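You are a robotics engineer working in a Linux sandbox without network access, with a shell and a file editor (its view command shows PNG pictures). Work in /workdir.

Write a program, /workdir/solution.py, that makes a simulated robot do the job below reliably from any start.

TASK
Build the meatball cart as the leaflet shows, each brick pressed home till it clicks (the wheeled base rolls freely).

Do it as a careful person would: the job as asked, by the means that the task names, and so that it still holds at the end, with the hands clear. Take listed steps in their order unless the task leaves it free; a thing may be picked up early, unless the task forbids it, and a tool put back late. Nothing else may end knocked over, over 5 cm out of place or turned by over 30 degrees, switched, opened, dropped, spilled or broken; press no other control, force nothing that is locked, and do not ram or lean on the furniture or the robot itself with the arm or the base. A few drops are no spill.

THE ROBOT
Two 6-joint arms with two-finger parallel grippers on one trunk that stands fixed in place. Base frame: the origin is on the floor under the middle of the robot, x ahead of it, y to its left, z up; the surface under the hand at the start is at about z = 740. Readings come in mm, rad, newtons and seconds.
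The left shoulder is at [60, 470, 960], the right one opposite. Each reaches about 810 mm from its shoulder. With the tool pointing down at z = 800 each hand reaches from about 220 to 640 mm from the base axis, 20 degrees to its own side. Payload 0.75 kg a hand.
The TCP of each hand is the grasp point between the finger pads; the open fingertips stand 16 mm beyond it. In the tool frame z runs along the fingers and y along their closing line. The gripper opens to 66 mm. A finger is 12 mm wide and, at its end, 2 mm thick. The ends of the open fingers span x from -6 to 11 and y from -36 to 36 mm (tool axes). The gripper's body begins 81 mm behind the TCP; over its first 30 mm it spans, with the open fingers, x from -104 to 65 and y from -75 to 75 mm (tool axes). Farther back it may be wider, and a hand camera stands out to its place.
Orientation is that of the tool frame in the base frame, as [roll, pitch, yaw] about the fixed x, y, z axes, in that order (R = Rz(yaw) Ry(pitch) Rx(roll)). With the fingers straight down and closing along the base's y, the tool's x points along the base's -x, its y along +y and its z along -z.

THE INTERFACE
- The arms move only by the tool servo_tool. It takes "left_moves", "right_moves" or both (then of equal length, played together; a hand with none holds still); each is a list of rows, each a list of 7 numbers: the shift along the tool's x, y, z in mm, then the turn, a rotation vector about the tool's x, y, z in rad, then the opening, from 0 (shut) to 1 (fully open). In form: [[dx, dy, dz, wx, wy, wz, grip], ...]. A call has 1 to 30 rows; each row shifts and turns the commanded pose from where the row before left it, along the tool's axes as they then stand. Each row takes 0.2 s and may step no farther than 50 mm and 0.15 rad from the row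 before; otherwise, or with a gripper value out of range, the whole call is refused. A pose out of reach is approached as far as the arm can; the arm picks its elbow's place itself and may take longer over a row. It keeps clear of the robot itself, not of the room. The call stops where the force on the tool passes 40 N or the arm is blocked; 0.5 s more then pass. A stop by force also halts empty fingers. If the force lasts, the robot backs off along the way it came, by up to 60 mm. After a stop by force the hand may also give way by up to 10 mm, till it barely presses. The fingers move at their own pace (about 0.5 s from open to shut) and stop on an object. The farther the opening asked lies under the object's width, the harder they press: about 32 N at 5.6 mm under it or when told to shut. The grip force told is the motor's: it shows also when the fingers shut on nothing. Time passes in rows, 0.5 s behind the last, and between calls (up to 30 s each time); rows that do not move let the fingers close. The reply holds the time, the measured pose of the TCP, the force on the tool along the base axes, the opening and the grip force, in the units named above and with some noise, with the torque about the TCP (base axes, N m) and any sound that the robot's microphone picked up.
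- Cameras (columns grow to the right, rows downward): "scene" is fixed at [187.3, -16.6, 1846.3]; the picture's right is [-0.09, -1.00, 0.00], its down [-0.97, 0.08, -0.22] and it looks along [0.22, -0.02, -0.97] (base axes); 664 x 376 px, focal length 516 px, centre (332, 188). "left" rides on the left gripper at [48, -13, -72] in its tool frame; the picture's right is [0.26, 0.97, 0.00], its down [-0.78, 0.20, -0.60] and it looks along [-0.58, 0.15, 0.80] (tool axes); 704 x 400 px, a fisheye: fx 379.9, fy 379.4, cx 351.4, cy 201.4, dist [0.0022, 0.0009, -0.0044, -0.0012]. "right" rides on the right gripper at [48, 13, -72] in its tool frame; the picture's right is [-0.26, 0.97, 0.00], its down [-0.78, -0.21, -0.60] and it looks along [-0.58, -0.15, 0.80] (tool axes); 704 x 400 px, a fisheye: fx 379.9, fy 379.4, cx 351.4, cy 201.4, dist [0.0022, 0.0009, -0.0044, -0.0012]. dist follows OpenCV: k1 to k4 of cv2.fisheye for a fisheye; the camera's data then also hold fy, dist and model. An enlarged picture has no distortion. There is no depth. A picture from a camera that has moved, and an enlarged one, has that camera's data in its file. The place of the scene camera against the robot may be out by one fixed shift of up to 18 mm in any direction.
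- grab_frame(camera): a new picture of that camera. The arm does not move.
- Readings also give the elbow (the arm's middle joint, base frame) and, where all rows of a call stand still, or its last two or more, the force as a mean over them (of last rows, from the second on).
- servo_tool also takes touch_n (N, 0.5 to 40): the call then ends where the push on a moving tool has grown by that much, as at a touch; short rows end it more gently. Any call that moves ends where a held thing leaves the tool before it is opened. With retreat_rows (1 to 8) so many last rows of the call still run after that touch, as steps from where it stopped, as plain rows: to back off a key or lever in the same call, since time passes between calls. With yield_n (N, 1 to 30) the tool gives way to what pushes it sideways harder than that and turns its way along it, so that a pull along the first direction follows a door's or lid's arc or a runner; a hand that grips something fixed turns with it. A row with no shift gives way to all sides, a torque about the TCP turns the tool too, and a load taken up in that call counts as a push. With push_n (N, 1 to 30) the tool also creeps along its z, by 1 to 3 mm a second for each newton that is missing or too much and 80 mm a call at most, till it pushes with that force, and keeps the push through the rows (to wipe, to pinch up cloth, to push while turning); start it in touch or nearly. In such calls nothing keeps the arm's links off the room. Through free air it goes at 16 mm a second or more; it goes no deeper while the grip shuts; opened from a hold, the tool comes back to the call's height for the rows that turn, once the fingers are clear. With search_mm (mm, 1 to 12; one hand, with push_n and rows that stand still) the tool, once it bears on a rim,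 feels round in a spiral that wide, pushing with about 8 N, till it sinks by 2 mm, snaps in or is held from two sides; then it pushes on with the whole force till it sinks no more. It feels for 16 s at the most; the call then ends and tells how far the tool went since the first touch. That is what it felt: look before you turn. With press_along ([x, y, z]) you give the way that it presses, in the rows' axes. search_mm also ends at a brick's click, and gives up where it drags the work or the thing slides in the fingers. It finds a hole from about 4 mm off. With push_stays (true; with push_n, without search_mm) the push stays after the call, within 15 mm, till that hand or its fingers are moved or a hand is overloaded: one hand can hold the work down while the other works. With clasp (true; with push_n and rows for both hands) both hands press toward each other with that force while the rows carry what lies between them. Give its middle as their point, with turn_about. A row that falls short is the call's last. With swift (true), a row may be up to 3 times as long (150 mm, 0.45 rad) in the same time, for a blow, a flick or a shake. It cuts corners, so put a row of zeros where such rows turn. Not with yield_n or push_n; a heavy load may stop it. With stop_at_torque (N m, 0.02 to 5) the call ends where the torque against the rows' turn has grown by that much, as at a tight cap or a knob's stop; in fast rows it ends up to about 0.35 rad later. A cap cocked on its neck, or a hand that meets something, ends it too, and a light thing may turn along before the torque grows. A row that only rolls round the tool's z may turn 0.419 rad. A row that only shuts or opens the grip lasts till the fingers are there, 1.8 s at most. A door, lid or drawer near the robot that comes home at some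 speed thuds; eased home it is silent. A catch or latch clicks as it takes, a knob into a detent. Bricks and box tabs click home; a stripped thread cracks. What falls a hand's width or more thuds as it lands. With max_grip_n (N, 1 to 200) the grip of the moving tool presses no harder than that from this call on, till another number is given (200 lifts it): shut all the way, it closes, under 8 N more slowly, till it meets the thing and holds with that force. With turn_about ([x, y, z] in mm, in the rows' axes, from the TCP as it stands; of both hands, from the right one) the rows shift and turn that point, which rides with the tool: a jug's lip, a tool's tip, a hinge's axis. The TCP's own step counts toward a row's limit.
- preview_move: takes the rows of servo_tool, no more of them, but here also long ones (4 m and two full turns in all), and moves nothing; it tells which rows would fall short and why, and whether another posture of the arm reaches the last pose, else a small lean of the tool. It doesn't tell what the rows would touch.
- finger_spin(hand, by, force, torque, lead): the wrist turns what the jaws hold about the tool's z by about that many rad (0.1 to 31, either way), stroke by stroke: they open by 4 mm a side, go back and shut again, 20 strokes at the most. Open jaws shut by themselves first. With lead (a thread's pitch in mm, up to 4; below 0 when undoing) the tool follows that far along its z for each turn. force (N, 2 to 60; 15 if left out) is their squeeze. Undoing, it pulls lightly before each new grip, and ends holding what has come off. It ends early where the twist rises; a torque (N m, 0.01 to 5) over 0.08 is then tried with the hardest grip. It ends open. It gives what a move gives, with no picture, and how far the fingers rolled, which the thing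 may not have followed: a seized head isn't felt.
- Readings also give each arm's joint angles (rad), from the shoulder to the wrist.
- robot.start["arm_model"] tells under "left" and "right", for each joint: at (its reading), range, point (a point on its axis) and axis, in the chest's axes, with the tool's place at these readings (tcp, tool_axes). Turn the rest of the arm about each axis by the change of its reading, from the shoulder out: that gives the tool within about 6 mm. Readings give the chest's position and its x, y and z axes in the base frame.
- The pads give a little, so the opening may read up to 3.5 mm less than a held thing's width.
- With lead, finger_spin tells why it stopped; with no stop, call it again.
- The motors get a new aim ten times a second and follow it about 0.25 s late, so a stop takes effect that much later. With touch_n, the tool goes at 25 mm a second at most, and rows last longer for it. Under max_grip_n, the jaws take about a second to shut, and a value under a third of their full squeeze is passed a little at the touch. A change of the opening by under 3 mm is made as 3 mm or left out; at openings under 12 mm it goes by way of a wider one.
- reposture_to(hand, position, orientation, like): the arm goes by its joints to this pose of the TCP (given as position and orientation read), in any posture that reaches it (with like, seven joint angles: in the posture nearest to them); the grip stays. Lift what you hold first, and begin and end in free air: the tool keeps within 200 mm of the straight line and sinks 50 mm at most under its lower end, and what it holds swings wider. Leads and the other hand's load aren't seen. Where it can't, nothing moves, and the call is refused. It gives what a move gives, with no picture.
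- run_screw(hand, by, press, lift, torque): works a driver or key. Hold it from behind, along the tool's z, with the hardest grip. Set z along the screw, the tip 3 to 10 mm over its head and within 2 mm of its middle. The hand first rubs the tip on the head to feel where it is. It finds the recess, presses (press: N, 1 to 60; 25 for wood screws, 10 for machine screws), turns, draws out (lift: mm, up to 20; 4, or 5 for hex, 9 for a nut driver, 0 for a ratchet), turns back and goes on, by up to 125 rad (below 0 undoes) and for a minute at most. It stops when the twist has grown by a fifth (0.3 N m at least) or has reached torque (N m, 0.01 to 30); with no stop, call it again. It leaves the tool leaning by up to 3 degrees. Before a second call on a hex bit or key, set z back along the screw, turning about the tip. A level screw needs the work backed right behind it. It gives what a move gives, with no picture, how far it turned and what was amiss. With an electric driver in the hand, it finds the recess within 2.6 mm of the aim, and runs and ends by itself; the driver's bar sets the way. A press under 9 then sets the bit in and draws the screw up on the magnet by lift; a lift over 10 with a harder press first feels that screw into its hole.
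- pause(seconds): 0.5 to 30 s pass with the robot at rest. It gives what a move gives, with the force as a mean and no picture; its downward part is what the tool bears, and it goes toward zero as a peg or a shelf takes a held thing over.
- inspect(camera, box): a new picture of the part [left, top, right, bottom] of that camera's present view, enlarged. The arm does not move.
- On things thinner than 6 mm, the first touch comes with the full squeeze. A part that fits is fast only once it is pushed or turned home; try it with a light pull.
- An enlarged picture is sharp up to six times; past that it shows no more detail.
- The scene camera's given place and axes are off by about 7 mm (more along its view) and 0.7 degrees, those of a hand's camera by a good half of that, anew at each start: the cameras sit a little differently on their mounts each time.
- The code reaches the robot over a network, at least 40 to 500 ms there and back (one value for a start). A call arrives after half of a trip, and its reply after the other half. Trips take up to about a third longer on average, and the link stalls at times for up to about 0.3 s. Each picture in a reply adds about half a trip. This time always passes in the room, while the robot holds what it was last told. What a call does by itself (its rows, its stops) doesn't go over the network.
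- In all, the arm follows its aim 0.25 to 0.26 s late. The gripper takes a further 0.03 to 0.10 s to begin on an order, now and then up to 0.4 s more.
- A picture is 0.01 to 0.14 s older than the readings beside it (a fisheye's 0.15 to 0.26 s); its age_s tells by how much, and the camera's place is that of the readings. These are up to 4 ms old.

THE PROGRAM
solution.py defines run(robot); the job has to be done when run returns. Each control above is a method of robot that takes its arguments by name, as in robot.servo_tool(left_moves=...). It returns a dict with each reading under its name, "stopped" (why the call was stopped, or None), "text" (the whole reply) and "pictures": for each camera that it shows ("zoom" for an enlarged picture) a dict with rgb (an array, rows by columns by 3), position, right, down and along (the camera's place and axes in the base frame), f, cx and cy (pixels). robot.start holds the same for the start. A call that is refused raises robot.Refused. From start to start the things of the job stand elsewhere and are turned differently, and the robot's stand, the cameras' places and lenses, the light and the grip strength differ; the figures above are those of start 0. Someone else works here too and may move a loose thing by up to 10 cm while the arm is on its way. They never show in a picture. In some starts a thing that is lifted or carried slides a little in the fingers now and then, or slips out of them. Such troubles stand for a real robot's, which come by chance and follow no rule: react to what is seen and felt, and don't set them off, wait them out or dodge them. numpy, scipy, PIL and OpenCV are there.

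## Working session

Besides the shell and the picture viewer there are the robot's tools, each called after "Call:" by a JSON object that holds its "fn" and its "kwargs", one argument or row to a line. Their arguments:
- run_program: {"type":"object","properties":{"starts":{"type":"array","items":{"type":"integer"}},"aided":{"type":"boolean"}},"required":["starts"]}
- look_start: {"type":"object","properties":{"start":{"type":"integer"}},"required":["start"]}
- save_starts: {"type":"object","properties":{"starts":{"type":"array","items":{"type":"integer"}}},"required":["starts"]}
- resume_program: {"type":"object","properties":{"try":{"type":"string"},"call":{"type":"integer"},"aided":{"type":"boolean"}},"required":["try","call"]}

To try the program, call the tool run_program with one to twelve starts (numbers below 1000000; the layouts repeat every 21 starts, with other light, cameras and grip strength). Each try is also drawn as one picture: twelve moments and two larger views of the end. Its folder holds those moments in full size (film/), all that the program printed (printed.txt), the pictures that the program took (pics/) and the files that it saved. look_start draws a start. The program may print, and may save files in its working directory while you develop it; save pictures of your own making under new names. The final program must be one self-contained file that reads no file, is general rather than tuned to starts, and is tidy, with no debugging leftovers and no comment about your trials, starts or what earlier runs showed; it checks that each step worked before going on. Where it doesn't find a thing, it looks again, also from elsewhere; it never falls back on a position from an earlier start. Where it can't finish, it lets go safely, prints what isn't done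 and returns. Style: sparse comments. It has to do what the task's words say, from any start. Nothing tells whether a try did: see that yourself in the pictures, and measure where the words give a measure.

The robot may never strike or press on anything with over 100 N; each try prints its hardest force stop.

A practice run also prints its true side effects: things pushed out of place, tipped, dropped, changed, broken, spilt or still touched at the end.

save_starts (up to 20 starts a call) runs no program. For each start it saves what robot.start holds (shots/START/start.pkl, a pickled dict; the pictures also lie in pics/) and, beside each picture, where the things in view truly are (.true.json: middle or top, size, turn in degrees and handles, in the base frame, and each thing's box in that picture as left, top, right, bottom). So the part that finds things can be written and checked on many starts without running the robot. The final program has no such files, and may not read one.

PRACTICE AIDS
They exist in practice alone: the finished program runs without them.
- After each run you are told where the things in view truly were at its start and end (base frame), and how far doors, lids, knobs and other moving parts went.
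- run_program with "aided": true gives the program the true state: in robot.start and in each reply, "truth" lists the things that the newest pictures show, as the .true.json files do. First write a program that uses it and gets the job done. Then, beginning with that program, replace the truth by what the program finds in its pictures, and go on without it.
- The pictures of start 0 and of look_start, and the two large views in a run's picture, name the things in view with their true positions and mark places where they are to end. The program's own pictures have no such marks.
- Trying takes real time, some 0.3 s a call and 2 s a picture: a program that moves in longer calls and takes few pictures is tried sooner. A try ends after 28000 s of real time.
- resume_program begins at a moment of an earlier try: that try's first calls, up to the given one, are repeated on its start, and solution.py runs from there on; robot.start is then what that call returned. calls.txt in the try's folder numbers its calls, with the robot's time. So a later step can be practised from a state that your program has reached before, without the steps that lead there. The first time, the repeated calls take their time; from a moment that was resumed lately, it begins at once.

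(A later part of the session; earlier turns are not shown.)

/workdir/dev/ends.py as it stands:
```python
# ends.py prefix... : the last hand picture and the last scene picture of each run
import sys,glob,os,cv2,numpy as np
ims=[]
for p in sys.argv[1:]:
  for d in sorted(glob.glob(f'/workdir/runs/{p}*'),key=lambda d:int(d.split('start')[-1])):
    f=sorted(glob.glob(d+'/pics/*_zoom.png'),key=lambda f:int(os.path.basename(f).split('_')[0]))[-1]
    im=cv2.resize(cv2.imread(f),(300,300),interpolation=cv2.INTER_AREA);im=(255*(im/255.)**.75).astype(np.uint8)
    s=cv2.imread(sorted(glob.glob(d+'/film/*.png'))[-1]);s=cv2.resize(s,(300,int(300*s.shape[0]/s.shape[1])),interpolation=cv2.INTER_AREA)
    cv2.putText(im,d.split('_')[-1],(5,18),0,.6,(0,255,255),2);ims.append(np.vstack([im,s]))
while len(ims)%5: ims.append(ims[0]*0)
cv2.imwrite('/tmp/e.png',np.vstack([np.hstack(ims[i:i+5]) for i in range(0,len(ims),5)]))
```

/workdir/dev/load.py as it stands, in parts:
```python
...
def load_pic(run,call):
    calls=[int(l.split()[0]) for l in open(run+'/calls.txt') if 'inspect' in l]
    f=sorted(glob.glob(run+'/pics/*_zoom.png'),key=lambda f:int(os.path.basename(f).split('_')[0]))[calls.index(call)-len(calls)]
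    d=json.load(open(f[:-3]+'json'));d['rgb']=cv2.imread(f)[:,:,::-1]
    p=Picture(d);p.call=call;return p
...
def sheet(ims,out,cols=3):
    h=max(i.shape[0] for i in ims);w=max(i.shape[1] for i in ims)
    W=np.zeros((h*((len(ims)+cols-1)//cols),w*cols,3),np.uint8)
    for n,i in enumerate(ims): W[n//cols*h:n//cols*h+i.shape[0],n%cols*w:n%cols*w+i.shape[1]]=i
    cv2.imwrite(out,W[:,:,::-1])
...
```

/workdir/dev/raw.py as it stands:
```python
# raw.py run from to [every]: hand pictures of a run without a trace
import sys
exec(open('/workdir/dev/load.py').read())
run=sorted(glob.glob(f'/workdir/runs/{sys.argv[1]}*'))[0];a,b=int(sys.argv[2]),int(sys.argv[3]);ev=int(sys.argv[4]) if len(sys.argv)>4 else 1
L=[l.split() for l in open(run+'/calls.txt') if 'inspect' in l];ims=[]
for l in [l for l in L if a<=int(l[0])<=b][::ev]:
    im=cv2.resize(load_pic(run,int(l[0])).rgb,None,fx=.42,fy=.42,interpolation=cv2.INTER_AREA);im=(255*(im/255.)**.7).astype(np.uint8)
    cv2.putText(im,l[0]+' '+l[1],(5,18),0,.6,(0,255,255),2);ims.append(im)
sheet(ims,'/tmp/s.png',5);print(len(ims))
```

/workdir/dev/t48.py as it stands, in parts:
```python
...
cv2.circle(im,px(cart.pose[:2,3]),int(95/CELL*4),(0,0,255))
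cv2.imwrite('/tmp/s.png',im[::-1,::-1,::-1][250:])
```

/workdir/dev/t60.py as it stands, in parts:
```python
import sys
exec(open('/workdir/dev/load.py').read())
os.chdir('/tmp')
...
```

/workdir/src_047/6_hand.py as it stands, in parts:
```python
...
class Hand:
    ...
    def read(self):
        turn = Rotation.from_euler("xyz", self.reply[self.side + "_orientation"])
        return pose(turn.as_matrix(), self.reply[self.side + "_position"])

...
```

Call:
{"fn": "run_program", "kwargs": {
  "starts": [75,76,77,78,79,80,81,82,83,84]
}}

```text
start 75: the program ran to its end; ended at 2189 s after 1342 calls; force stops 7, the hardest at 44 N; side effects: none; picture: runs/052_start75/film.png
truly, at the start (base frame, mm): dark grey wheeled base middle [636.0, 183.0, 758.0], turned 14.0 degrees; blue two-by-four brick middle [376.0, -328.0, 752.0], turned -41.0 degrees; blue two-by-four brick middle [398.0, -25.0, 752.0], turned -168.0 degrees; white one-by-four brick middle [457.0, 101.0, 752.0], turned 144.0 degrees; light green round brick middle [569.0, -290.0, 752.0], turned -165.0 degrees; yellow three-by-four building plate middle [505.0, -510.0, 745.0], turned 3.0 degrees; yellow three-by-four building plate middle [376.0, 249.0, 745.0], turned 176.0 degrees; grey round brick middle [357.0, -108.0, 752.0], turned 85.0 degrees; black two-by-two building plate middle [468.0, -47.0, 745.0], turned 6.0 degrees; orange two-by-two brick middle [567.0, -123.0, 752.0], turned 147.0 degrees; white round brick middle [446.0, -372.0, 752.0], turned 177.0 degrees; red round brick middle [587.0, -48.0, 752.0], turned 9.0 degrees; brown round brick middle [313.0, 45.0, 752.0], turned -152.0 degrees; white one-by-four window frame middle [544.0, -42.0,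 761.0], turned -78.0 degrees; white one-by-four window frame middle [456.0, -174.0, 761.0], turned -31.0 degrees; red two-by-eight building plate middle [569.0, -409.0, 745.0], turned 177.0 degrees
truly, at the end (base frame, mm): dark grey wheeled base middle [496.0, 295.0, 758.0], turned 9.0 degrees; blue two-by-four brick middle [543.0, 302.0, 784.0], turned 99.0 degrees; blue two-by-four brick middle [448.0, 287.0, 784.0], turned -81.0 degrees; white one-by-four brick middle [500.0, 271.0, 784.0], turned -171.0 degrees; light green round brick middle [493.0, 311.0, 784.0], turned -81.0 degrees; yellow three-by-four building plate middle [535.0, 301.0, 797.0], turned -81.0 degrees; yellow three-by-four building plate middle [456.0, 288.0, 796.0], turned 99.0 degrees; grey round brick middle [493.0, 311.0, 803.0], turned 99.0 degrees; black two-by-two building plate middle [493.0, 311.0, 816.0], turned 9.0 degrees; orange two-by-two brick middle [464.0, 290.0, 809.0], turned -171.0 degrees; white round brick middle [530.0, 284.0, 809.0], turned -81.0 degrees; red round brick middle [476.0, 267.0, 809.0], turned 0.0 degrees; brown round brick middle [516.0, 322.0, 809.0], turned -77.0 degrees; white one-by-four window frame middle [441.0, 286.0, 819.0], turned -81.0 degrees; white one-by-four window frame middle [551.0, 304.0, 819.0], turned 99.0 degrees; red two-by-eight building plate middle [496.0, 295.0, 841.0], turned -171.0 degrees
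Not done: 1 of the parts came loose and did not click again.

start 76: the program ran to its end; ended at 1474 s after 836 calls; force stops 0; side effects: none; picture: runs/052_start76/film.png
truly, at the start (base frame, mm): dark grey wheeled base middle [515.0, 428.0, 758.0], turned 73.0 degrees; blue two-by-four brick middle [545.0, -125.0, 752.0], turned 69.0 degrees; blue two-by-four brick middle [233.0, 517.0, 752.0], turned 65.0 degrees; white one-by-four brick middle [340.0, 474.0, 752.0], turned -177.0 degrees; light green round brick middle [290.0, 23.0, 752.0], turned 78.0 degrees; yellow three-by-four building plate middle [310.0, -260.0, 745.0], turned -77.0 degrees; yellow three-by-four building plate middle [346.0, 254.0, 745.0], turned 30.0 degrees; grey round brick middle [562.0, 8.0, 752.0], turned -149.0 degrees; black two-by-two building plate middle [328.0, -419.0, 745.0], turned -90.0 degrees; orange two-by-two brick middle [242.0, 413.0, 752.0], turned -40.0 degrees; white round brick middle [495.0, -246.0, 752.0], turned 35.0 degrees; red round brick middle [339.0, 82.0, 752.0], turned -98.0 degrees; brown round brick middle [407.0, 187.0, 752.0], turned 71.0 degrees; white one-by-four window frame middle [331.0, 325.0, 761.0], turned -15.0 degrees; white one-by-four window frame middle [325.0, 169.0, 761.0], turned -177.0 degrees; red two-by-eight building plate middle [418.0, 83.0, 745.0], turned 81.0 degrees
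truly, at the end (base frame, mm): dark grey wheeled base middle [466.0, 503.0, 758.0], turned -20.0 degrees; blue two-by-four brick middle [421.0, 520.0, 784.0], turned -110.0 degrees; blue two-by-four brick middle [511.0, 487.0, 784.0], turned 70.0 degrees; white one-by-four brick middle [458.0, 481.0, 784.0], turned 160.0 degrees; light green round brick middle [471.0, 518.0, 784.0], turned 160.0 degrees; yellow three-by-four building plate middle [503.0, 490.0, 796.0], turned 70.0 degrees; yellow three-by-four building plate middle [428.0, 517.0, 796.0], turned -110.0 degrees; grey round brick middle [471.0, 518.0, 803.0], turned 160.0 degrees; orange two-by-two brick middle [436.0, 514.0, 809.0], turned -20.0 degrees; white round brick middle [490.0, 477.0, 809.0], turned -110.0 degrees; red round brick middle [435.0, 489.0, 809.0], turned -158.0 degrees; brown round brick middle [497.0, 518.0, 809.0], turned 102.0 degrees; white one-by-four window frame middle [413.0, 522.0, 819.0], turned 70.0 degrees; white one-by-four window frame middle [519.0, 484.0, 819.0], turned -110.0 degrees; red two-by-eight building plate middle [466.0, 503.0, 841.0], turned 160.0 degrees; red two-by-three sloped brick middle [504.0, 490.0, 854.0], turned -20.0 degrees
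The cart is built, and every part has clicked.

start 77: the program ran to its end; ended at 1504 s after 871 calls; force stops 1, the hardest at 43 N; side effects: none; picture: runs/052_start77/film.png
truly, at the start (base frame, mm): dark grey wheeled base middle [543.0, 146.0, 758.0], turned 76.0 degrees; blue two-by-four brick middle [611.0, -247.0, 752.0], turned -77.0 degrees; blue two-by-four brick middle [351.0, 259.0, 752.0], turned -133.0 degrees; white one-by-four brick middle [360.0, 70.0, 752.0], turned 97.0 degrees; light green round brick middle [539.0, -429.0, 752.0], turned -59.0 degrees; yellow three-by-four building plate middle [471.0, -217.0, 745.0], turned 89.0 degrees; yellow three-by-four building plate middle [413.0, -101.0, 745.0], turned 21.0 degrees; grey round brick middle [468.0, -306.0, 752.0], turned 72.0 degrees; black two-by-two building plate middle [514.0, -25.0, 745.0], turned -24.0 degrees; orange two-by-two brick middle [380.0, 188.0, 752.0], turned -55.0 degrees; white round brick middle [532.0, -315.0, 752.0], turned 75.0 degrees; red round brick middle [425.0, 303.0, 752.0], turned -8.0 degrees; brown round brick middle [337.0, -50.0, 752.0], turned -151.0 degrees; white one-by-four window frame middle [265.0, 107.0, 761.0], turned -83.0 degrees; white one-by-four window frame middle [384.0, -414.0, 761.0], turned 23.0 degrees; red two-by-eight building plate middle [460.0, -479.0, 745.0], turned 98.0 degrees
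truly, at the end (base frame, mm): dark grey wheeled base middle [441.0, 354.0, 758.0], turned -39.0 degrees; blue two-by-four brick middle [478.0, 324.0, 784.0], turned 51.0 degrees; blue two-by-four brick middle [404.0, 384.0, 784.0], turned 51.0 degrees; white one-by-four brick middle [426.0, 335.0, 784.0], turned 141.0 degrees; light green round brick middle [451.0, 366.0, 784.0], turned 51.0 degrees; yellow three-by-four building plate middle [472.0, 329.0, 797.0], turned -129.0 degrees; yellow three-by-four building plate middle [410.0, 379.0, 797.0], turned 51.0 degrees; grey round brick middle [451.0, 366.0, 803.0], turned 141.0 degrees; black two-by-two building plate middle [451.0, 366.0, 816.0], turned -39.0 degrees; orange two-by-two brick middle [416.0, 374.0, 809.0], turned -39.0 degrees; white round brick middle [456.0, 321.0, 809.0], turned -129.0 degrees; red round brick middle [407.0, 350.0, 809.0], turned -112.0 degrees; brown round brick middle [475.0, 358.0, 809.0], turned -29.0 degrees; white one-by-four window frame middle [397.0, 389.0, 819.0], turned -129.0 degrees; white one-by-four window frame middle [484.0, 319.0, 819.0], turned -129.0 degrees; red two-by-eight building plate middle [441.0, 354.0, 841.0], turned 141.0 degrees
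The cart is built, and every part has clicked.

start 78: the program ran to its end; ended at 1367 s after 713 calls; force stops 1, the hardest at 42 N; side effects: none; picture: runs/052_start78/film.png
truly, at the start (base frame, mm): dark grey wheeled base middle [565.0, 299.0, 758.0], turned -156.0 degrees; blue two-by-four brick middle [396.0, -354.0, 752.0], turned 96.0 degrees; blue two-by-four brick middle [435.0, 212.0, 752.0], turned -96.0 degrees; white one-by-four brick middle [432.0, 81.0, 752.0], turned -140.0 degrees; light green round brick middle [541.0, -226.0, 752.0], turned -14.0 degrees; yellow three-by-four building plate middle [548.0, -398.0, 745.0], turned -97.0 degrees; yellow three-by-four building plate middle [530.0, 47.0, 745.0], turned 79.0 degrees; grey round brick middle [519.0, -53.0, 752.0], turned 177.0 degrees; black two-by-two building plate middle [583.0, -151.0, 745.0], turned 1.0 degrees; orange two-by-two brick middle [382.0, 477.0, 752.0], turned 6.0 degrees; white round brick middle [338.0, -382.0, 752.0], turned 131.0 degrees; red round brick middle [559.0, 108.0, 752.0], turned 161.0 degrees; brown round brick middle [367.0, 206.0, 752.0], turned -52.0 degrees; white one-by-four window frame middle [366.0, -29.0, 761.0], turned -80.0 degrees; white one-by-four window frame middle [397.0, -92.0, 761.0], turned -168.0 degrees; red two-by-eight building plate middle [283.0, -254.0, 745.0], turned -75.0 degrees
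truly, at the end (base frame, mm): dark grey wheeled base middle [465.0, 352.0, 758.0], turned -172.0 degrees; blue two-by-four brick middle [513.0, 359.0, 784.0], turned 98.0 degrees; blue two-by-four brick middle [418.0, 346.0, 784.0], turned -82.0 degrees; white one-by-four brick middle [469.0, 328.0, 784.0], turned -172.0 degrees; light green round brick middle [463.0, 368.0, 784.0], turned 98.0 degrees; yellow three-by-four building plate middle [505.0, 358.0, 796.0], turned -82.0 degrees; yellow three-by-four building plate middle [426.0, 347.0, 797.0], turned 98.0 degrees; black two-by-two building plate middle [463.0, 368.0, 816.0], turned 97.0 degrees; orange two-by-two brick middle [434.0, 348.0, 809.0], turned 8.0 degrees; white round brick middle [499.0, 341.0, 809.0], turned -173.0 degrees; red round brick middle [445.0, 325.0, 809.0], turned -48.0 degrees; brown round brick middle [486.0, 379.0, 809.0], turned -11.0 degrees; white one-by-four window frame middle [410.0, 345.0, 819.0], turned 98.0 degrees; white one-by-four window frame middle [521.0, 360.0, 819.0], turned 98.0 degrees; red two-by-eight building plate middle [465.0, 352.0, 841.0], turned 8.0 degrees; red two-by-three sloped brick middle [426.0, 347.0, 854.0], turned -172.0 degrees
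The cart is built, and every part has clicked.

start 79: the program ran to its end; ended at 1422 s after 867 calls; force stops 2, the hardest at 40 N; side effects: none; picture: runs/052_start79/film.png
truly, at the start (base frame, mm): dark grey wheeled base middle [625.0, 362.0, 758.0], turned 56.0 degrees; blue two-by-four brick middle [537.0, -45.0, 752.0], turned -175.0 degrees; blue two-by-four brick middle [433.0, 235.0, 752.0], turned -108.0 degrees; white one-by-four brick middle [355.0, 153.0, 752.0], turned 158.0 degrees; light green round brick middle [343.0, -381.0, 752.0], turned -53.0 degrees; yellow three-by-four building plate middle [641.0, -110.0, 745.0], turned 56.0 degrees; yellow three-by-four building plate middle [640.0, 117.0, 745.0], turned 33.0 degrees; grey round brick middle [325.0, 26.0, 752.0], turned -74.0 degrees; black two-by-two building plate middle [348.0, -193.0, 745.0], turned -174.0 degrees; orange two-by-two brick middle [501.0, 236.0, 752.0], turned 121.0 degrees; white round brick middle [625.0, 29.0, 752.0], turned 131.0 degrees; red round brick middle [449.0, -75.0, 752.0], turned -103.0 degrees; brown round brick middle [631.0, 180.0, 752.0], turned 3.0 degrees; white one-by-four window frame middle [588.0, 569.0, 761.0], turned 74.0 degrees; white one-by-four window frame middle [531.0, -385.0, 761.0], turned 108.0 degrees; red two-by-eight building plate middle [609.0, -256.0, 745.0], turned 72.0 degrees
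truly, at the end (base frame, mm): dark grey wheeled base middle [470.0, 454.0, 758.0], turned -160.0 degrees; blue two-by-four brick middle [425.0, 438.0, 784.0], turned -70.0 degrees; blue two-by-four brick middle [515.0, 470.0, 784.0], turned -70.0 degrees; white one-by-four brick middle [462.0, 477.0, 784.0], turned -160.0 degrees; light green round brick middle [475.0, 439.0, 784.0], turned -160.0 degrees; yellow three-by-four building plate middle [508.0, 468.0, 796.0], turned -70.0 degrees; yellow three-by-four building plate middle [432.0, 441.0, 797.0], turned 110.0 degrees; grey round brick middle [476.0, 439.0, 803.0], turned 20.0 degrees; black two-by-two building plate middle [476.0, 439.0, 816.0], turned 20.0 degrees; orange two-by-two brick middle [500.0, 465.0, 809.0], turned -160.0 degrees; white round brick middle [435.0, 458.0, 809.0], turned 110.0 degrees; red round brick middle [485.0, 485.0, 809.0], turned 76.0 degrees; brown round brick middle [456.0, 423.0, 809.0], turned -135.0 degrees; white one-by-four window frame middle [523.0, 473.0, 819.0], turned 110.0 degrees; white one-by-four window frame middle [417.0, 435.0, 819.0], turned -70.0 degrees; red two-by-eight building plate middle [470.0, 454.0, 841.0], turned -160.0 degrees
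The cart is built, and every part has clicked.

start 80: the program ran to its end; ended at 1881 s after 1061 calls; force stops 0; side effects: none; picture: runs/052_start80/film.png
truly, at the start (base frame, mm): dark grey wheeled base middle [601.0, 230.0, 758.0], turned 109.0 degrees; blue two-by-four brick middle [525.0, -116.0, 752.0], turned 84.0 degrees; blue two-by-four brick middle [470.0, 354.0, 752.0], turned 21.0 degrees; white one-by-four brick middle [352.0, -127.0, 752.0], turned 115.0 degrees; light green round brick middle [361.0, -254.0, 752.0], turned -177.0 degrees; yellow three-by-four building plate middle [404.0, -382.0, 745.0], turned 128.0 degrees; yellow three-by-four building plate middle [532.0, -11.0, 745.0], turned 81.0 degrees; grey round brick middle [282.0, -308.0, 752.0], turned -16.0 degrees; black two-by-two building plate middle [560.0, -223.0, 745.0], turned 60.0 degrees; orange two-by-two brick middle [294.0, -159.0, 752.0], turned 85.0 degrees; white round brick middle [503.0, -328.0, 752.0], turned -99.0 degrees; red round brick middle [337.0, 44.0, 752.0], turned 163.0 degrees; brown round brick middle [589.0, 78.0, 752.0], turned 175.0 degrees; white one-by-four window frame middle [445.0, 33.0, 761.0], turned 119.0 degrees; white one-by-four window frame middle [516.0, -269.0, 761.0], turned 180.0 degrees; red two-by-eight building plate middle [513.0, -502.0, 745.0], turned 65.0 degrees
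truly, at the end (base frame, mm): dark grey wheeled base middle [454.0, 304.0, 758.0], turned -46.0 degrees; blue two-by-four brick middle [421.0, 338.0, 784.0], turned -136.0 degrees; blue two-by-four brick middle [488.0, 269.0, 784.0], turned 44.0 degrees; white one-by-four brick middle [472.0, 320.0, 784.0], turned -46.0 degrees; light green round brick middle [443.0, 293.0, 784.0], turned -136.0 degrees; yellow three-by-four building plate middle [482.0, 275.0, 796.0], turned -136.0 degrees; yellow three-by-four building plate middle [426.0, 332.0, 796.0], turned 44.0 degrees; grey round brick middle [443.0, 293.0, 803.0], turned 44.0 degrees; black two-by-two building plate middle [443.0, 292.0, 816.0], turned 134.0 degrees; orange two-by-two brick middle [477.0, 281.0, 809.0], turned 44.0 degrees; white round brick middle [444.0, 338.0, 809.0], turned -46.0 degrees; red round brick middle [488.0, 303.0, 809.0], turned -93.0 degrees; brown round brick middle [420.0, 304.0, 809.0], turned -14.0 degrees; white one-by-four window frame middle [493.0, 263.0, 819.0], turned -136.0 degrees; white one-by-four window frame middle [415.0, 344.0, 819.0], turned -136.0 degrees; red two-by-eight building plate middle [454.0, 304.0, 841.0], turned 134.0 degrees
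The cart is built, and every part has clicked.

start 81: the program ran to its end; ended at 1787 s after 893 calls; force stops 1, the hardest at 44 N; side effects: none; picture: runs/052_start81/film.png
truly, at the start (base frame, mm): dark grey wheeled base middle [407.0, 156.0, 758.0], turned -76.0 degrees; blue two-by-four brick middle [271.0, 44.0, 752.0], turned 149.0 degrees; blue two-by-four brick middle [455.0, 454.0, 752.0], turned -25.0 degrees; white one-by-four brick middle [503.0, 316.0, 752.0], turned 105.0 degrees; light green round brick middle [288.0, -22.0, 752.0], turned 113.0 degrees; yellow three-by-four building plate middle [324.0, -352.0, 745.0], turned 168.0 degrees; yellow three-by-four building plate middle [343.0, 586.0, 745.0], turned -101.0 degrees; grey round brick middle [534.0, -186.0, 752.0], turned -175.0 degrees; black two-by-two building plate middle [391.0, -226.0, 745.0], turned 134.0 degrees; orange two-by-two brick middle [543.0, 17.0, 752.0], turned -99.0 degrees; white round brick middle [459.0, -264.0, 752.0], turned -68.0 degrees; red round brick middle [418.0, 557.0, 752.0], turned -128.0 degrees; brown round brick middle [305.0, 189.0, 752.0], turned 147.0 degrees; white one-by-four window frame middle [434.0, 335.0, 761.0], turned -12.0 degrees; white one-by-four window frame middle [239.0, -362.0, 761.0], turned -46.0 degrees; red two-by-eight building plate middle [408.0, -44.0, 745.0], turned -60.0 degrees
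truly, at the end (base frame, mm): dark grey wheeled base middle [370.0, 207.0, 758.0], turned -73.0 degrees; blue two-by-four brick middle [384.0, 161.0, 784.0], turned -163.0 degrees; blue two-by-four brick middle [356.0, 253.0, 784.0], turned -163.0 degrees; white one-by-four brick middle [347.0, 200.0, 784.0], turned 107.0 degrees; light green round brick middle [385.0, 212.0, 784.0], turned 107.0 degrees; yellow three-by-four building plate middle [382.0, 169.0, 796.0], turned -163.0 degrees; yellow three-by-four building plate middle [358.0, 245.0, 796.0], turned 17.0 degrees; grey round brick middle [385.0, 212.0, 803.0], turned -163.0 degrees; black two-by-two building plate middle [385.0, 212.0, 816.0], turned -163.0 degrees; orange two-by-two brick middle [361.0, 238.0, 809.0], turned -73.0 degrees; white round brick middle [364.0, 172.0, 809.0], turned 17.0 degrees; red round brick middle [340.0, 223.0, 809.0], turned 64.0 degrees; brown round brick middle [400.0, 191.0, 809.0], turned 136.0 degrees; white one-by-four window frame middle [354.0, 260.0, 819.0], turned 17.0 degrees; white one-by-four window frame middle [386.0, 153.0, 819.0], turned 17.0 degrees; red two-by-eight building plate middle [370.0, 207.0, 841.0], turned 107.0 degrees
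The cart is built, and every part has clicked.

start 82: the program ran to its end; ended at 1502 s after 881 calls; force stops 1, the hardest at 46 N; side effects: none; picture: runs/052_start82/film.png
truly, at the start (base frame, mm): dark grey wheeled base middle [572.0, 303.0, 758.0], turned 177.0 degrees; blue two-by-four brick middle [545.0, -69.0, 752.0], turned 147.0 degrees; blue two-by-four brick middle [424.0, 314.0, 752.0], turned 45.0 degrees; white one-by-four brick middle [499.0, 494.0, 752.0], turned 114.0 degrees; light green round brick middle [386.0, -296.0, 752.0], turned 33.0 degrees; yellow three-by-four building plate middle [404.0, -179.0, 745.0], turned 139.0 degrees; yellow three-by-four building plate middle [357.0, 128.0, 745.0], turned 141.0 degrees; grey round brick middle [473.0, -365.0, 752.0], turned -108.0 degrees; black two-by-two building plate middle [332.0, 235.0, 745.0], turned -12.0 degrees; orange two-by-two brick middle [499.0, 390.0, 752.0], turned -140.0 degrees; white round brick middle [511.0, -271.0, 752.0], turned 8.0 degrees; red round brick middle [493.0, 95.0, 752.0], turned -38.0 degrees; brown round brick middle [700.0, 277.0, 752.0], turned -129.0 degrees; white one-by-four window frame middle [266.0, 520.0, 761.0], turned -64.0 degrees; white one-by-four window frame middle [253.0, -166.0, 761.0], turned 158.0 degrees; red two-by-eight building plate middle [417.0, -450.0, 745.0], turned 155.0 degrees
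truly, at the end (base frame, mm): dark grey wheeled base middle [463.0, 507.0, 758.0], turned -156.0 degrees; blue two-by-four brick middle [507.0, 526.0, 784.0], turned 113.0 degrees; blue two-by-four brick middle [419.0, 488.0, 784.0], turned -66.0 degrees; white one-by-four brick middle [473.0, 485.0, 784.0], turned -156.0 degrees; yellow three-by-four building plate middle [500.0, 523.0, 797.0], turned -67.0 degrees; yellow three-by-four building plate middle [427.0, 491.0, 796.0], turned 113.0 degrees; black two-by-two building plate middle [457.0, 522.0, 816.0], turned 114.0 degrees; orange two-by-two brick middle [434.0, 494.0, 809.0], turned -66.0 degrees; white round brick middle [499.0, 505.0, 809.0], turned 113.0 degrees; red round brick middle [451.0, 475.0, 809.0], turned -68.0 degrees; brown round brick middle [476.0, 539.0, 809.0], turned -157.0 degrees; white one-by-four window frame middle [412.0, 485.0, 819.0], turned -67.0 degrees; white one-by-four window frame middle [515.0, 529.0, 819.0], turned 113.0 degrees; red two-by-eight building plate middle [463.0, 507.0, 841.0], turned 24.0 degrees; red two-by-three sloped brick middle [500.0, 523.0, 854.0], turned 24.0 degrees; red two-by-three sloped brick middle [427.0, 491.0, 854.0], turned -156.0 degrees
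The cart is built, and every part has clicked.

start 83: the program ran to its end; ended at 1517 s after 781 calls; force stops 0; side effects: none; picture: runs/052_start83/film.png
truly, at the start (base frame, mm): dark grey wheeled base middle [562.0, 309.0, 758.0], turned 75.0 degrees; blue two-by-four brick middle [362.0, -158.0, 752.0], turned 47.0 degrees; blue two-by-four brick middle [294.0, 384.0, 752.0], turned 161.0 degrees; white one-by-four brick middle [529.0, 170.0, 752.0], turned 132.0 degrees; light green round brick middle [333.0, -316.0, 752.0], turned 45.0 degrees; yellow three-by-four building plate middle [411.0, -492.0, 745.0], turned 65.0 degrees; yellow three-by-four building plate middle [453.0, 288.0, 745.0], turned 88.0 degrees; grey round brick middle [479.0, -225.0, 752.0], turned -18.0 degrees; black two-by-two building plate middle [280.0, -471.0, 745.0], turned 153.0 degrees; orange two-by-two brick middle [309.0, -15.0, 752.0], turned 61.0 degrees; white round brick middle [269.0, -295.0, 752.0], turned 150.0 degrees; red round brick middle [677.0, 261.0, 752.0], turned -61.0 degrees; brown round brick middle [523.0, 110.0, 752.0], turned -43.0 degrees; white one-by-four window frame middle [269.0, 528.0, 761.0], turned -25.0 degrees; white one-by-four window frame middle [593.0, 105.0, 761.0], turned 8.0 degrees; red two-by-eight building plate middle [578.0, -179.0, 745.0], turned 70.0 degrees
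truly, at the end (base frame, mm): dark grey wheeled base middle [486.0, 454.0, 758.0], turned -159.0 degrees; blue two-by-four brick middle [442.0, 436.0, 784.0], turned -69.0 degrees; blue two-by-four brick middle [531.0, 471.0, 784.0], turned 111.0 degrees; white one-by-four brick middle [478.0, 476.0, 784.0], turned -159.0 degrees; light green round brick middle [492.0, 439.0, 784.0], turned -69.0 degrees; yellow three-by-four building plate middle [449.0, 439.0, 796.0], turned 111.0 degrees; yellow three-by-four building plate middle [524.0, 468.0, 796.0], turned -69.0 degrees; grey round brick middle [492.0, 439.0, 803.0], turned 111.0 degrees; black two-by-two building plate middle [492.0, 439.0, 816.0], turned 111.0 degrees; orange two-by-two brick middle [516.0, 465.0, 809.0], turned 111.0 degrees; white round brick middle [451.0, 457.0, 809.0], turned 21.0 degrees; red round brick middle [500.0, 485.0, 809.0], turned 53.0 degrees; brown round brick middle [473.0, 423.0, 809.0], turned -18.0 degrees; white one-by-four window frame middle [539.0, 474.0, 819.0], turned -69.0 degrees; white one-by-four window frame middle [434.0, 434.0, 819.0], turned -69.0 degrees; red two-by-eight building plate middle [486.0, 454.0, 841.0], turned -159.0 degrees
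The cart is built, and every part has clicked.

start 84: the program ran to its end; ended at 1483 s after 791 calls; force stops 0; side effects: none; picture: runs/052_start84/film.png
truly, at the start (base frame, mm): dark grey wheeled base middle [520.0, -4.0, 758.0], turned 179.0 degrees; blue two-by-four brick middle [307.0, -173.0, 752.0], turned -87.0 degrees; blue two-by-four brick middle [415.0, 317.0, 752.0], turned -3.0 degrees; white one-by-four brick middle [276.0, 293.0, 752.0], turned 94.0 degrees; light green round brick middle [440.0, -232.0, 752.0], turned 150.0 degrees; yellow three-by-four building plate middle [220.0, -361.0, 745.0], turned 111.0 degrees; yellow three-by-four building plate middle [567.0, 137.0, 745.0], turned 76.0 degrees; grey round brick middle [434.0, -513.0, 752.0], turned -97.0 degrees; black two-by-two building plate middle [462.0, -144.0, 745.0], turned 84.0 degrees; orange two-by-two brick middle [320.0, -81.0, 752.0], turned 88.0 degrees; white round brick middle [218.0, -99.0, 752.0], turned 33.0 degrees; red round brick middle [263.0, 174.0, 752.0], turned 104.0 degrees; brown round brick middle [407.0, -73.0, 752.0], turned 11.0 degrees; white one-by-four window frame middle [406.0, 93.0, 761.0], turned -110.0 degrees; white one-by-four window frame middle [503.0, -220.0, 761.0], turned -121.0 degrees; red two-by-eight building plate middle [352.0, -298.0, 745.0], turned -4.0 degrees
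truly, at the end (base frame, mm): dark grey wheeled base middle [457.0, -553.0, 758.0], turned -33.0 degrees; blue two-by-four brick middle [498.0, -579.0, 784.0], turned -123.0 degrees; blue two-by-four brick middle [417.0, -527.0, 784.0], turned 57.0 degrees; white one-by-four brick middle [470.0, -533.0, 784.0], turned -33.0 degrees; light green round brick middle [449.0, -567.0, 784.0], turned 147.0 degrees; yellow three-by-four building plate middle [491.0, -575.0, 797.0], turned 57.0 degrees; yellow three-by-four building plate middle [424.0, -532.0, 797.0], turned 57.0 degrees; black two-by-two building plate middle [449.0, -567.0, 816.0], turned 57.0 degrees; orange two-by-two brick middle [484.0, -571.0, 809.0], turned -33.0 degrees; white round brick middle [439.0, -523.0, 809.0], turned -33.0 degrees; red round brick middle [491.0, -546.0, 809.0], turned 84.0 degrees; brown round brick middle [424.0, -561.0, 809.0], turned 103.0 degrees; white one-by-four window frame middle [410.0, -523.0, 819.0], turned -123.0 degrees; white one-by-four window frame middle [504.0, -584.0, 819.0], turned -123.0 degrees; red two-by-eight building plate middle [457.0, -554.0, 841.0], turned -33.0 degrees; red two-by-three sloped brick middle [491.0, -575.0, 854.0], turned -33.0 degrees
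The cart is built, and every part has clicked.
```

```bash
cd /workdir; grep -n "dbg\|note(\|trace(\|open(" solution.py; cmp solution.py dev/sol_052.py && echo same; python3 dev/ends.py 052
```

```text
1232:        return np.sqrt(np.trace(H @ self.cover @ H.T))
same
```

View /tmp/e.png

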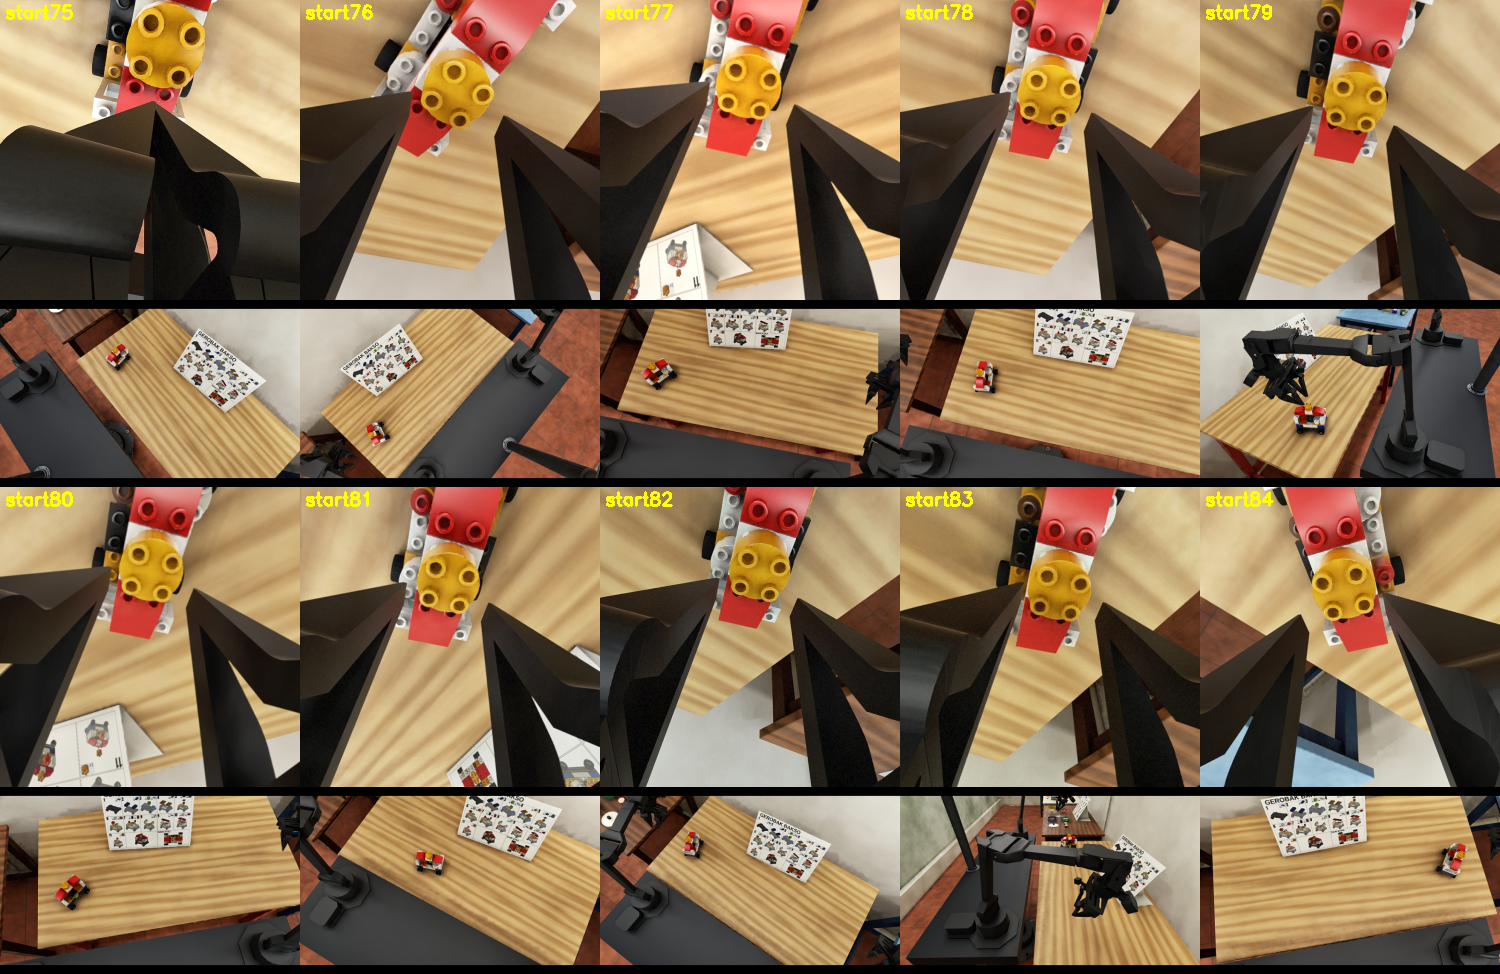

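```bash
cd /workdir && cat > dev/raw2.py <<'E'
import sys
exec(open('/workdir/dev/load.py').read())
run=sorted(glob.glob(f'/workdir/runs/{sys.argv[1]}*'))[0];a,b=int(sys.argv[2]),int(sys.argv[3]);ev=int(sys.argv[4])
L=[l.split() for l in open(run+'/calls.txt') if 'inspect' in l];ims=[]
for l in [l for l in L if a<=int(l[0])<=b][::ev]:
    im=cv2.resize(load_pic(run,int(l[0])).rgb,(150,150),interpolation=cv2.INTER_AREA);im=(255*(im/255.)**.7).astype(np.uint8)
    cv2.putText(im,l[0],(3,14),0,.5,(0,255,255),2);ims.append(im)
sheet(ims,'/tmp/s.png',11);print(len(ims))
E
python3 dev/raw2.py 052_start75 80 1342 3
```

```text
79
```

View /tmp/s.png

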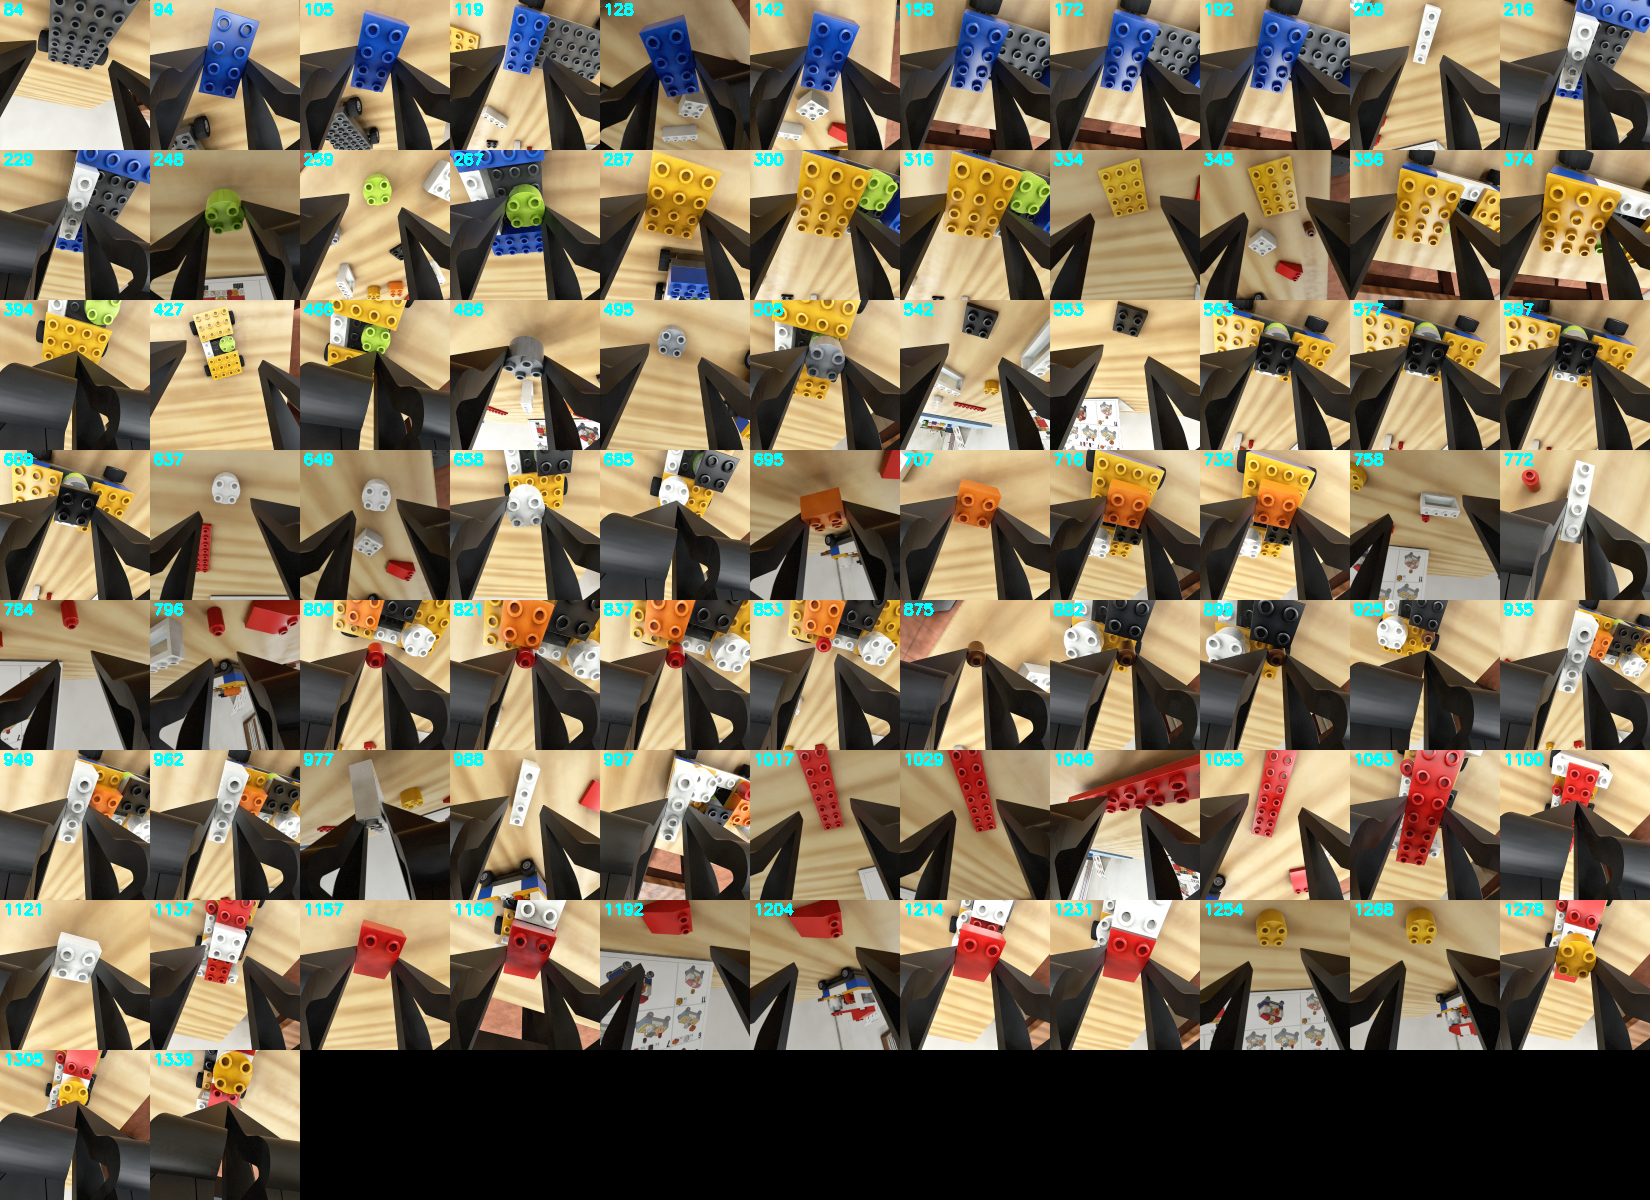

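```bash
cd /workdir && python3 dev/raw.py 052_start75 352 480; sed -n '354,482p' runs/052_start75/calls.txt | awk '{printf "%s:%s%s ", $1, substr($4,1,1), ($4=="inspect"?"("$2")":"")} END {print ""}'
```

```text
15
354:s 355:s 356:i(596.4) 357:s 358:i(598.4) 359:s 360:s 361:s 362:s 363:s 364:s 365:s 366:s 367:i(610.7) 368:s 369:s 370:s 371:s 372:s 373:s 374:i(617.7) 375:s 376:i(618.8) 377:s 378:s 379:s 380:s 381:s 382:s 383:i(627.4) 384:s 385:s 386:s 387:s 388:s 389:s 390:s 391:s 392:s 393:s 394:i(646.6) 395:s 396:s 397:s 398:s 399:s 400:s 401:s 402:s 403:s 404:s 405:s 406:s 407:s 408:s 409:i(666.8) 410:s 411:r 412:s 413:s 414:s 415:s 416:s 417:s 418:s 419:s 420:s 421:s 422:s 423:i(685.7) 424:s 425:r 426:s 427:i(690.8) 428:s 429:s 430:s 431:s 432:s 433:s 434:s 435:s 436:s 437:s 438:s 439:s 440:i(710.2) 441:s 442:s 443:s 444:s 445:s 446:s 447:s 448:s 449:s 450:s 451:s 452:s 453:s 454:i(730.7) 455:s 456:s 457:s 458:s 459:s 460:s 461:s 462:s 463:s 464:s 465:s 466:i(747.2) 467:s 468:r 469:s 470:s 471:s 472:s 473:s 474:s 475:s 476:s 477:s 478:s 479:i(765.0) 480:s 481:i(774.3) 482:s 
```

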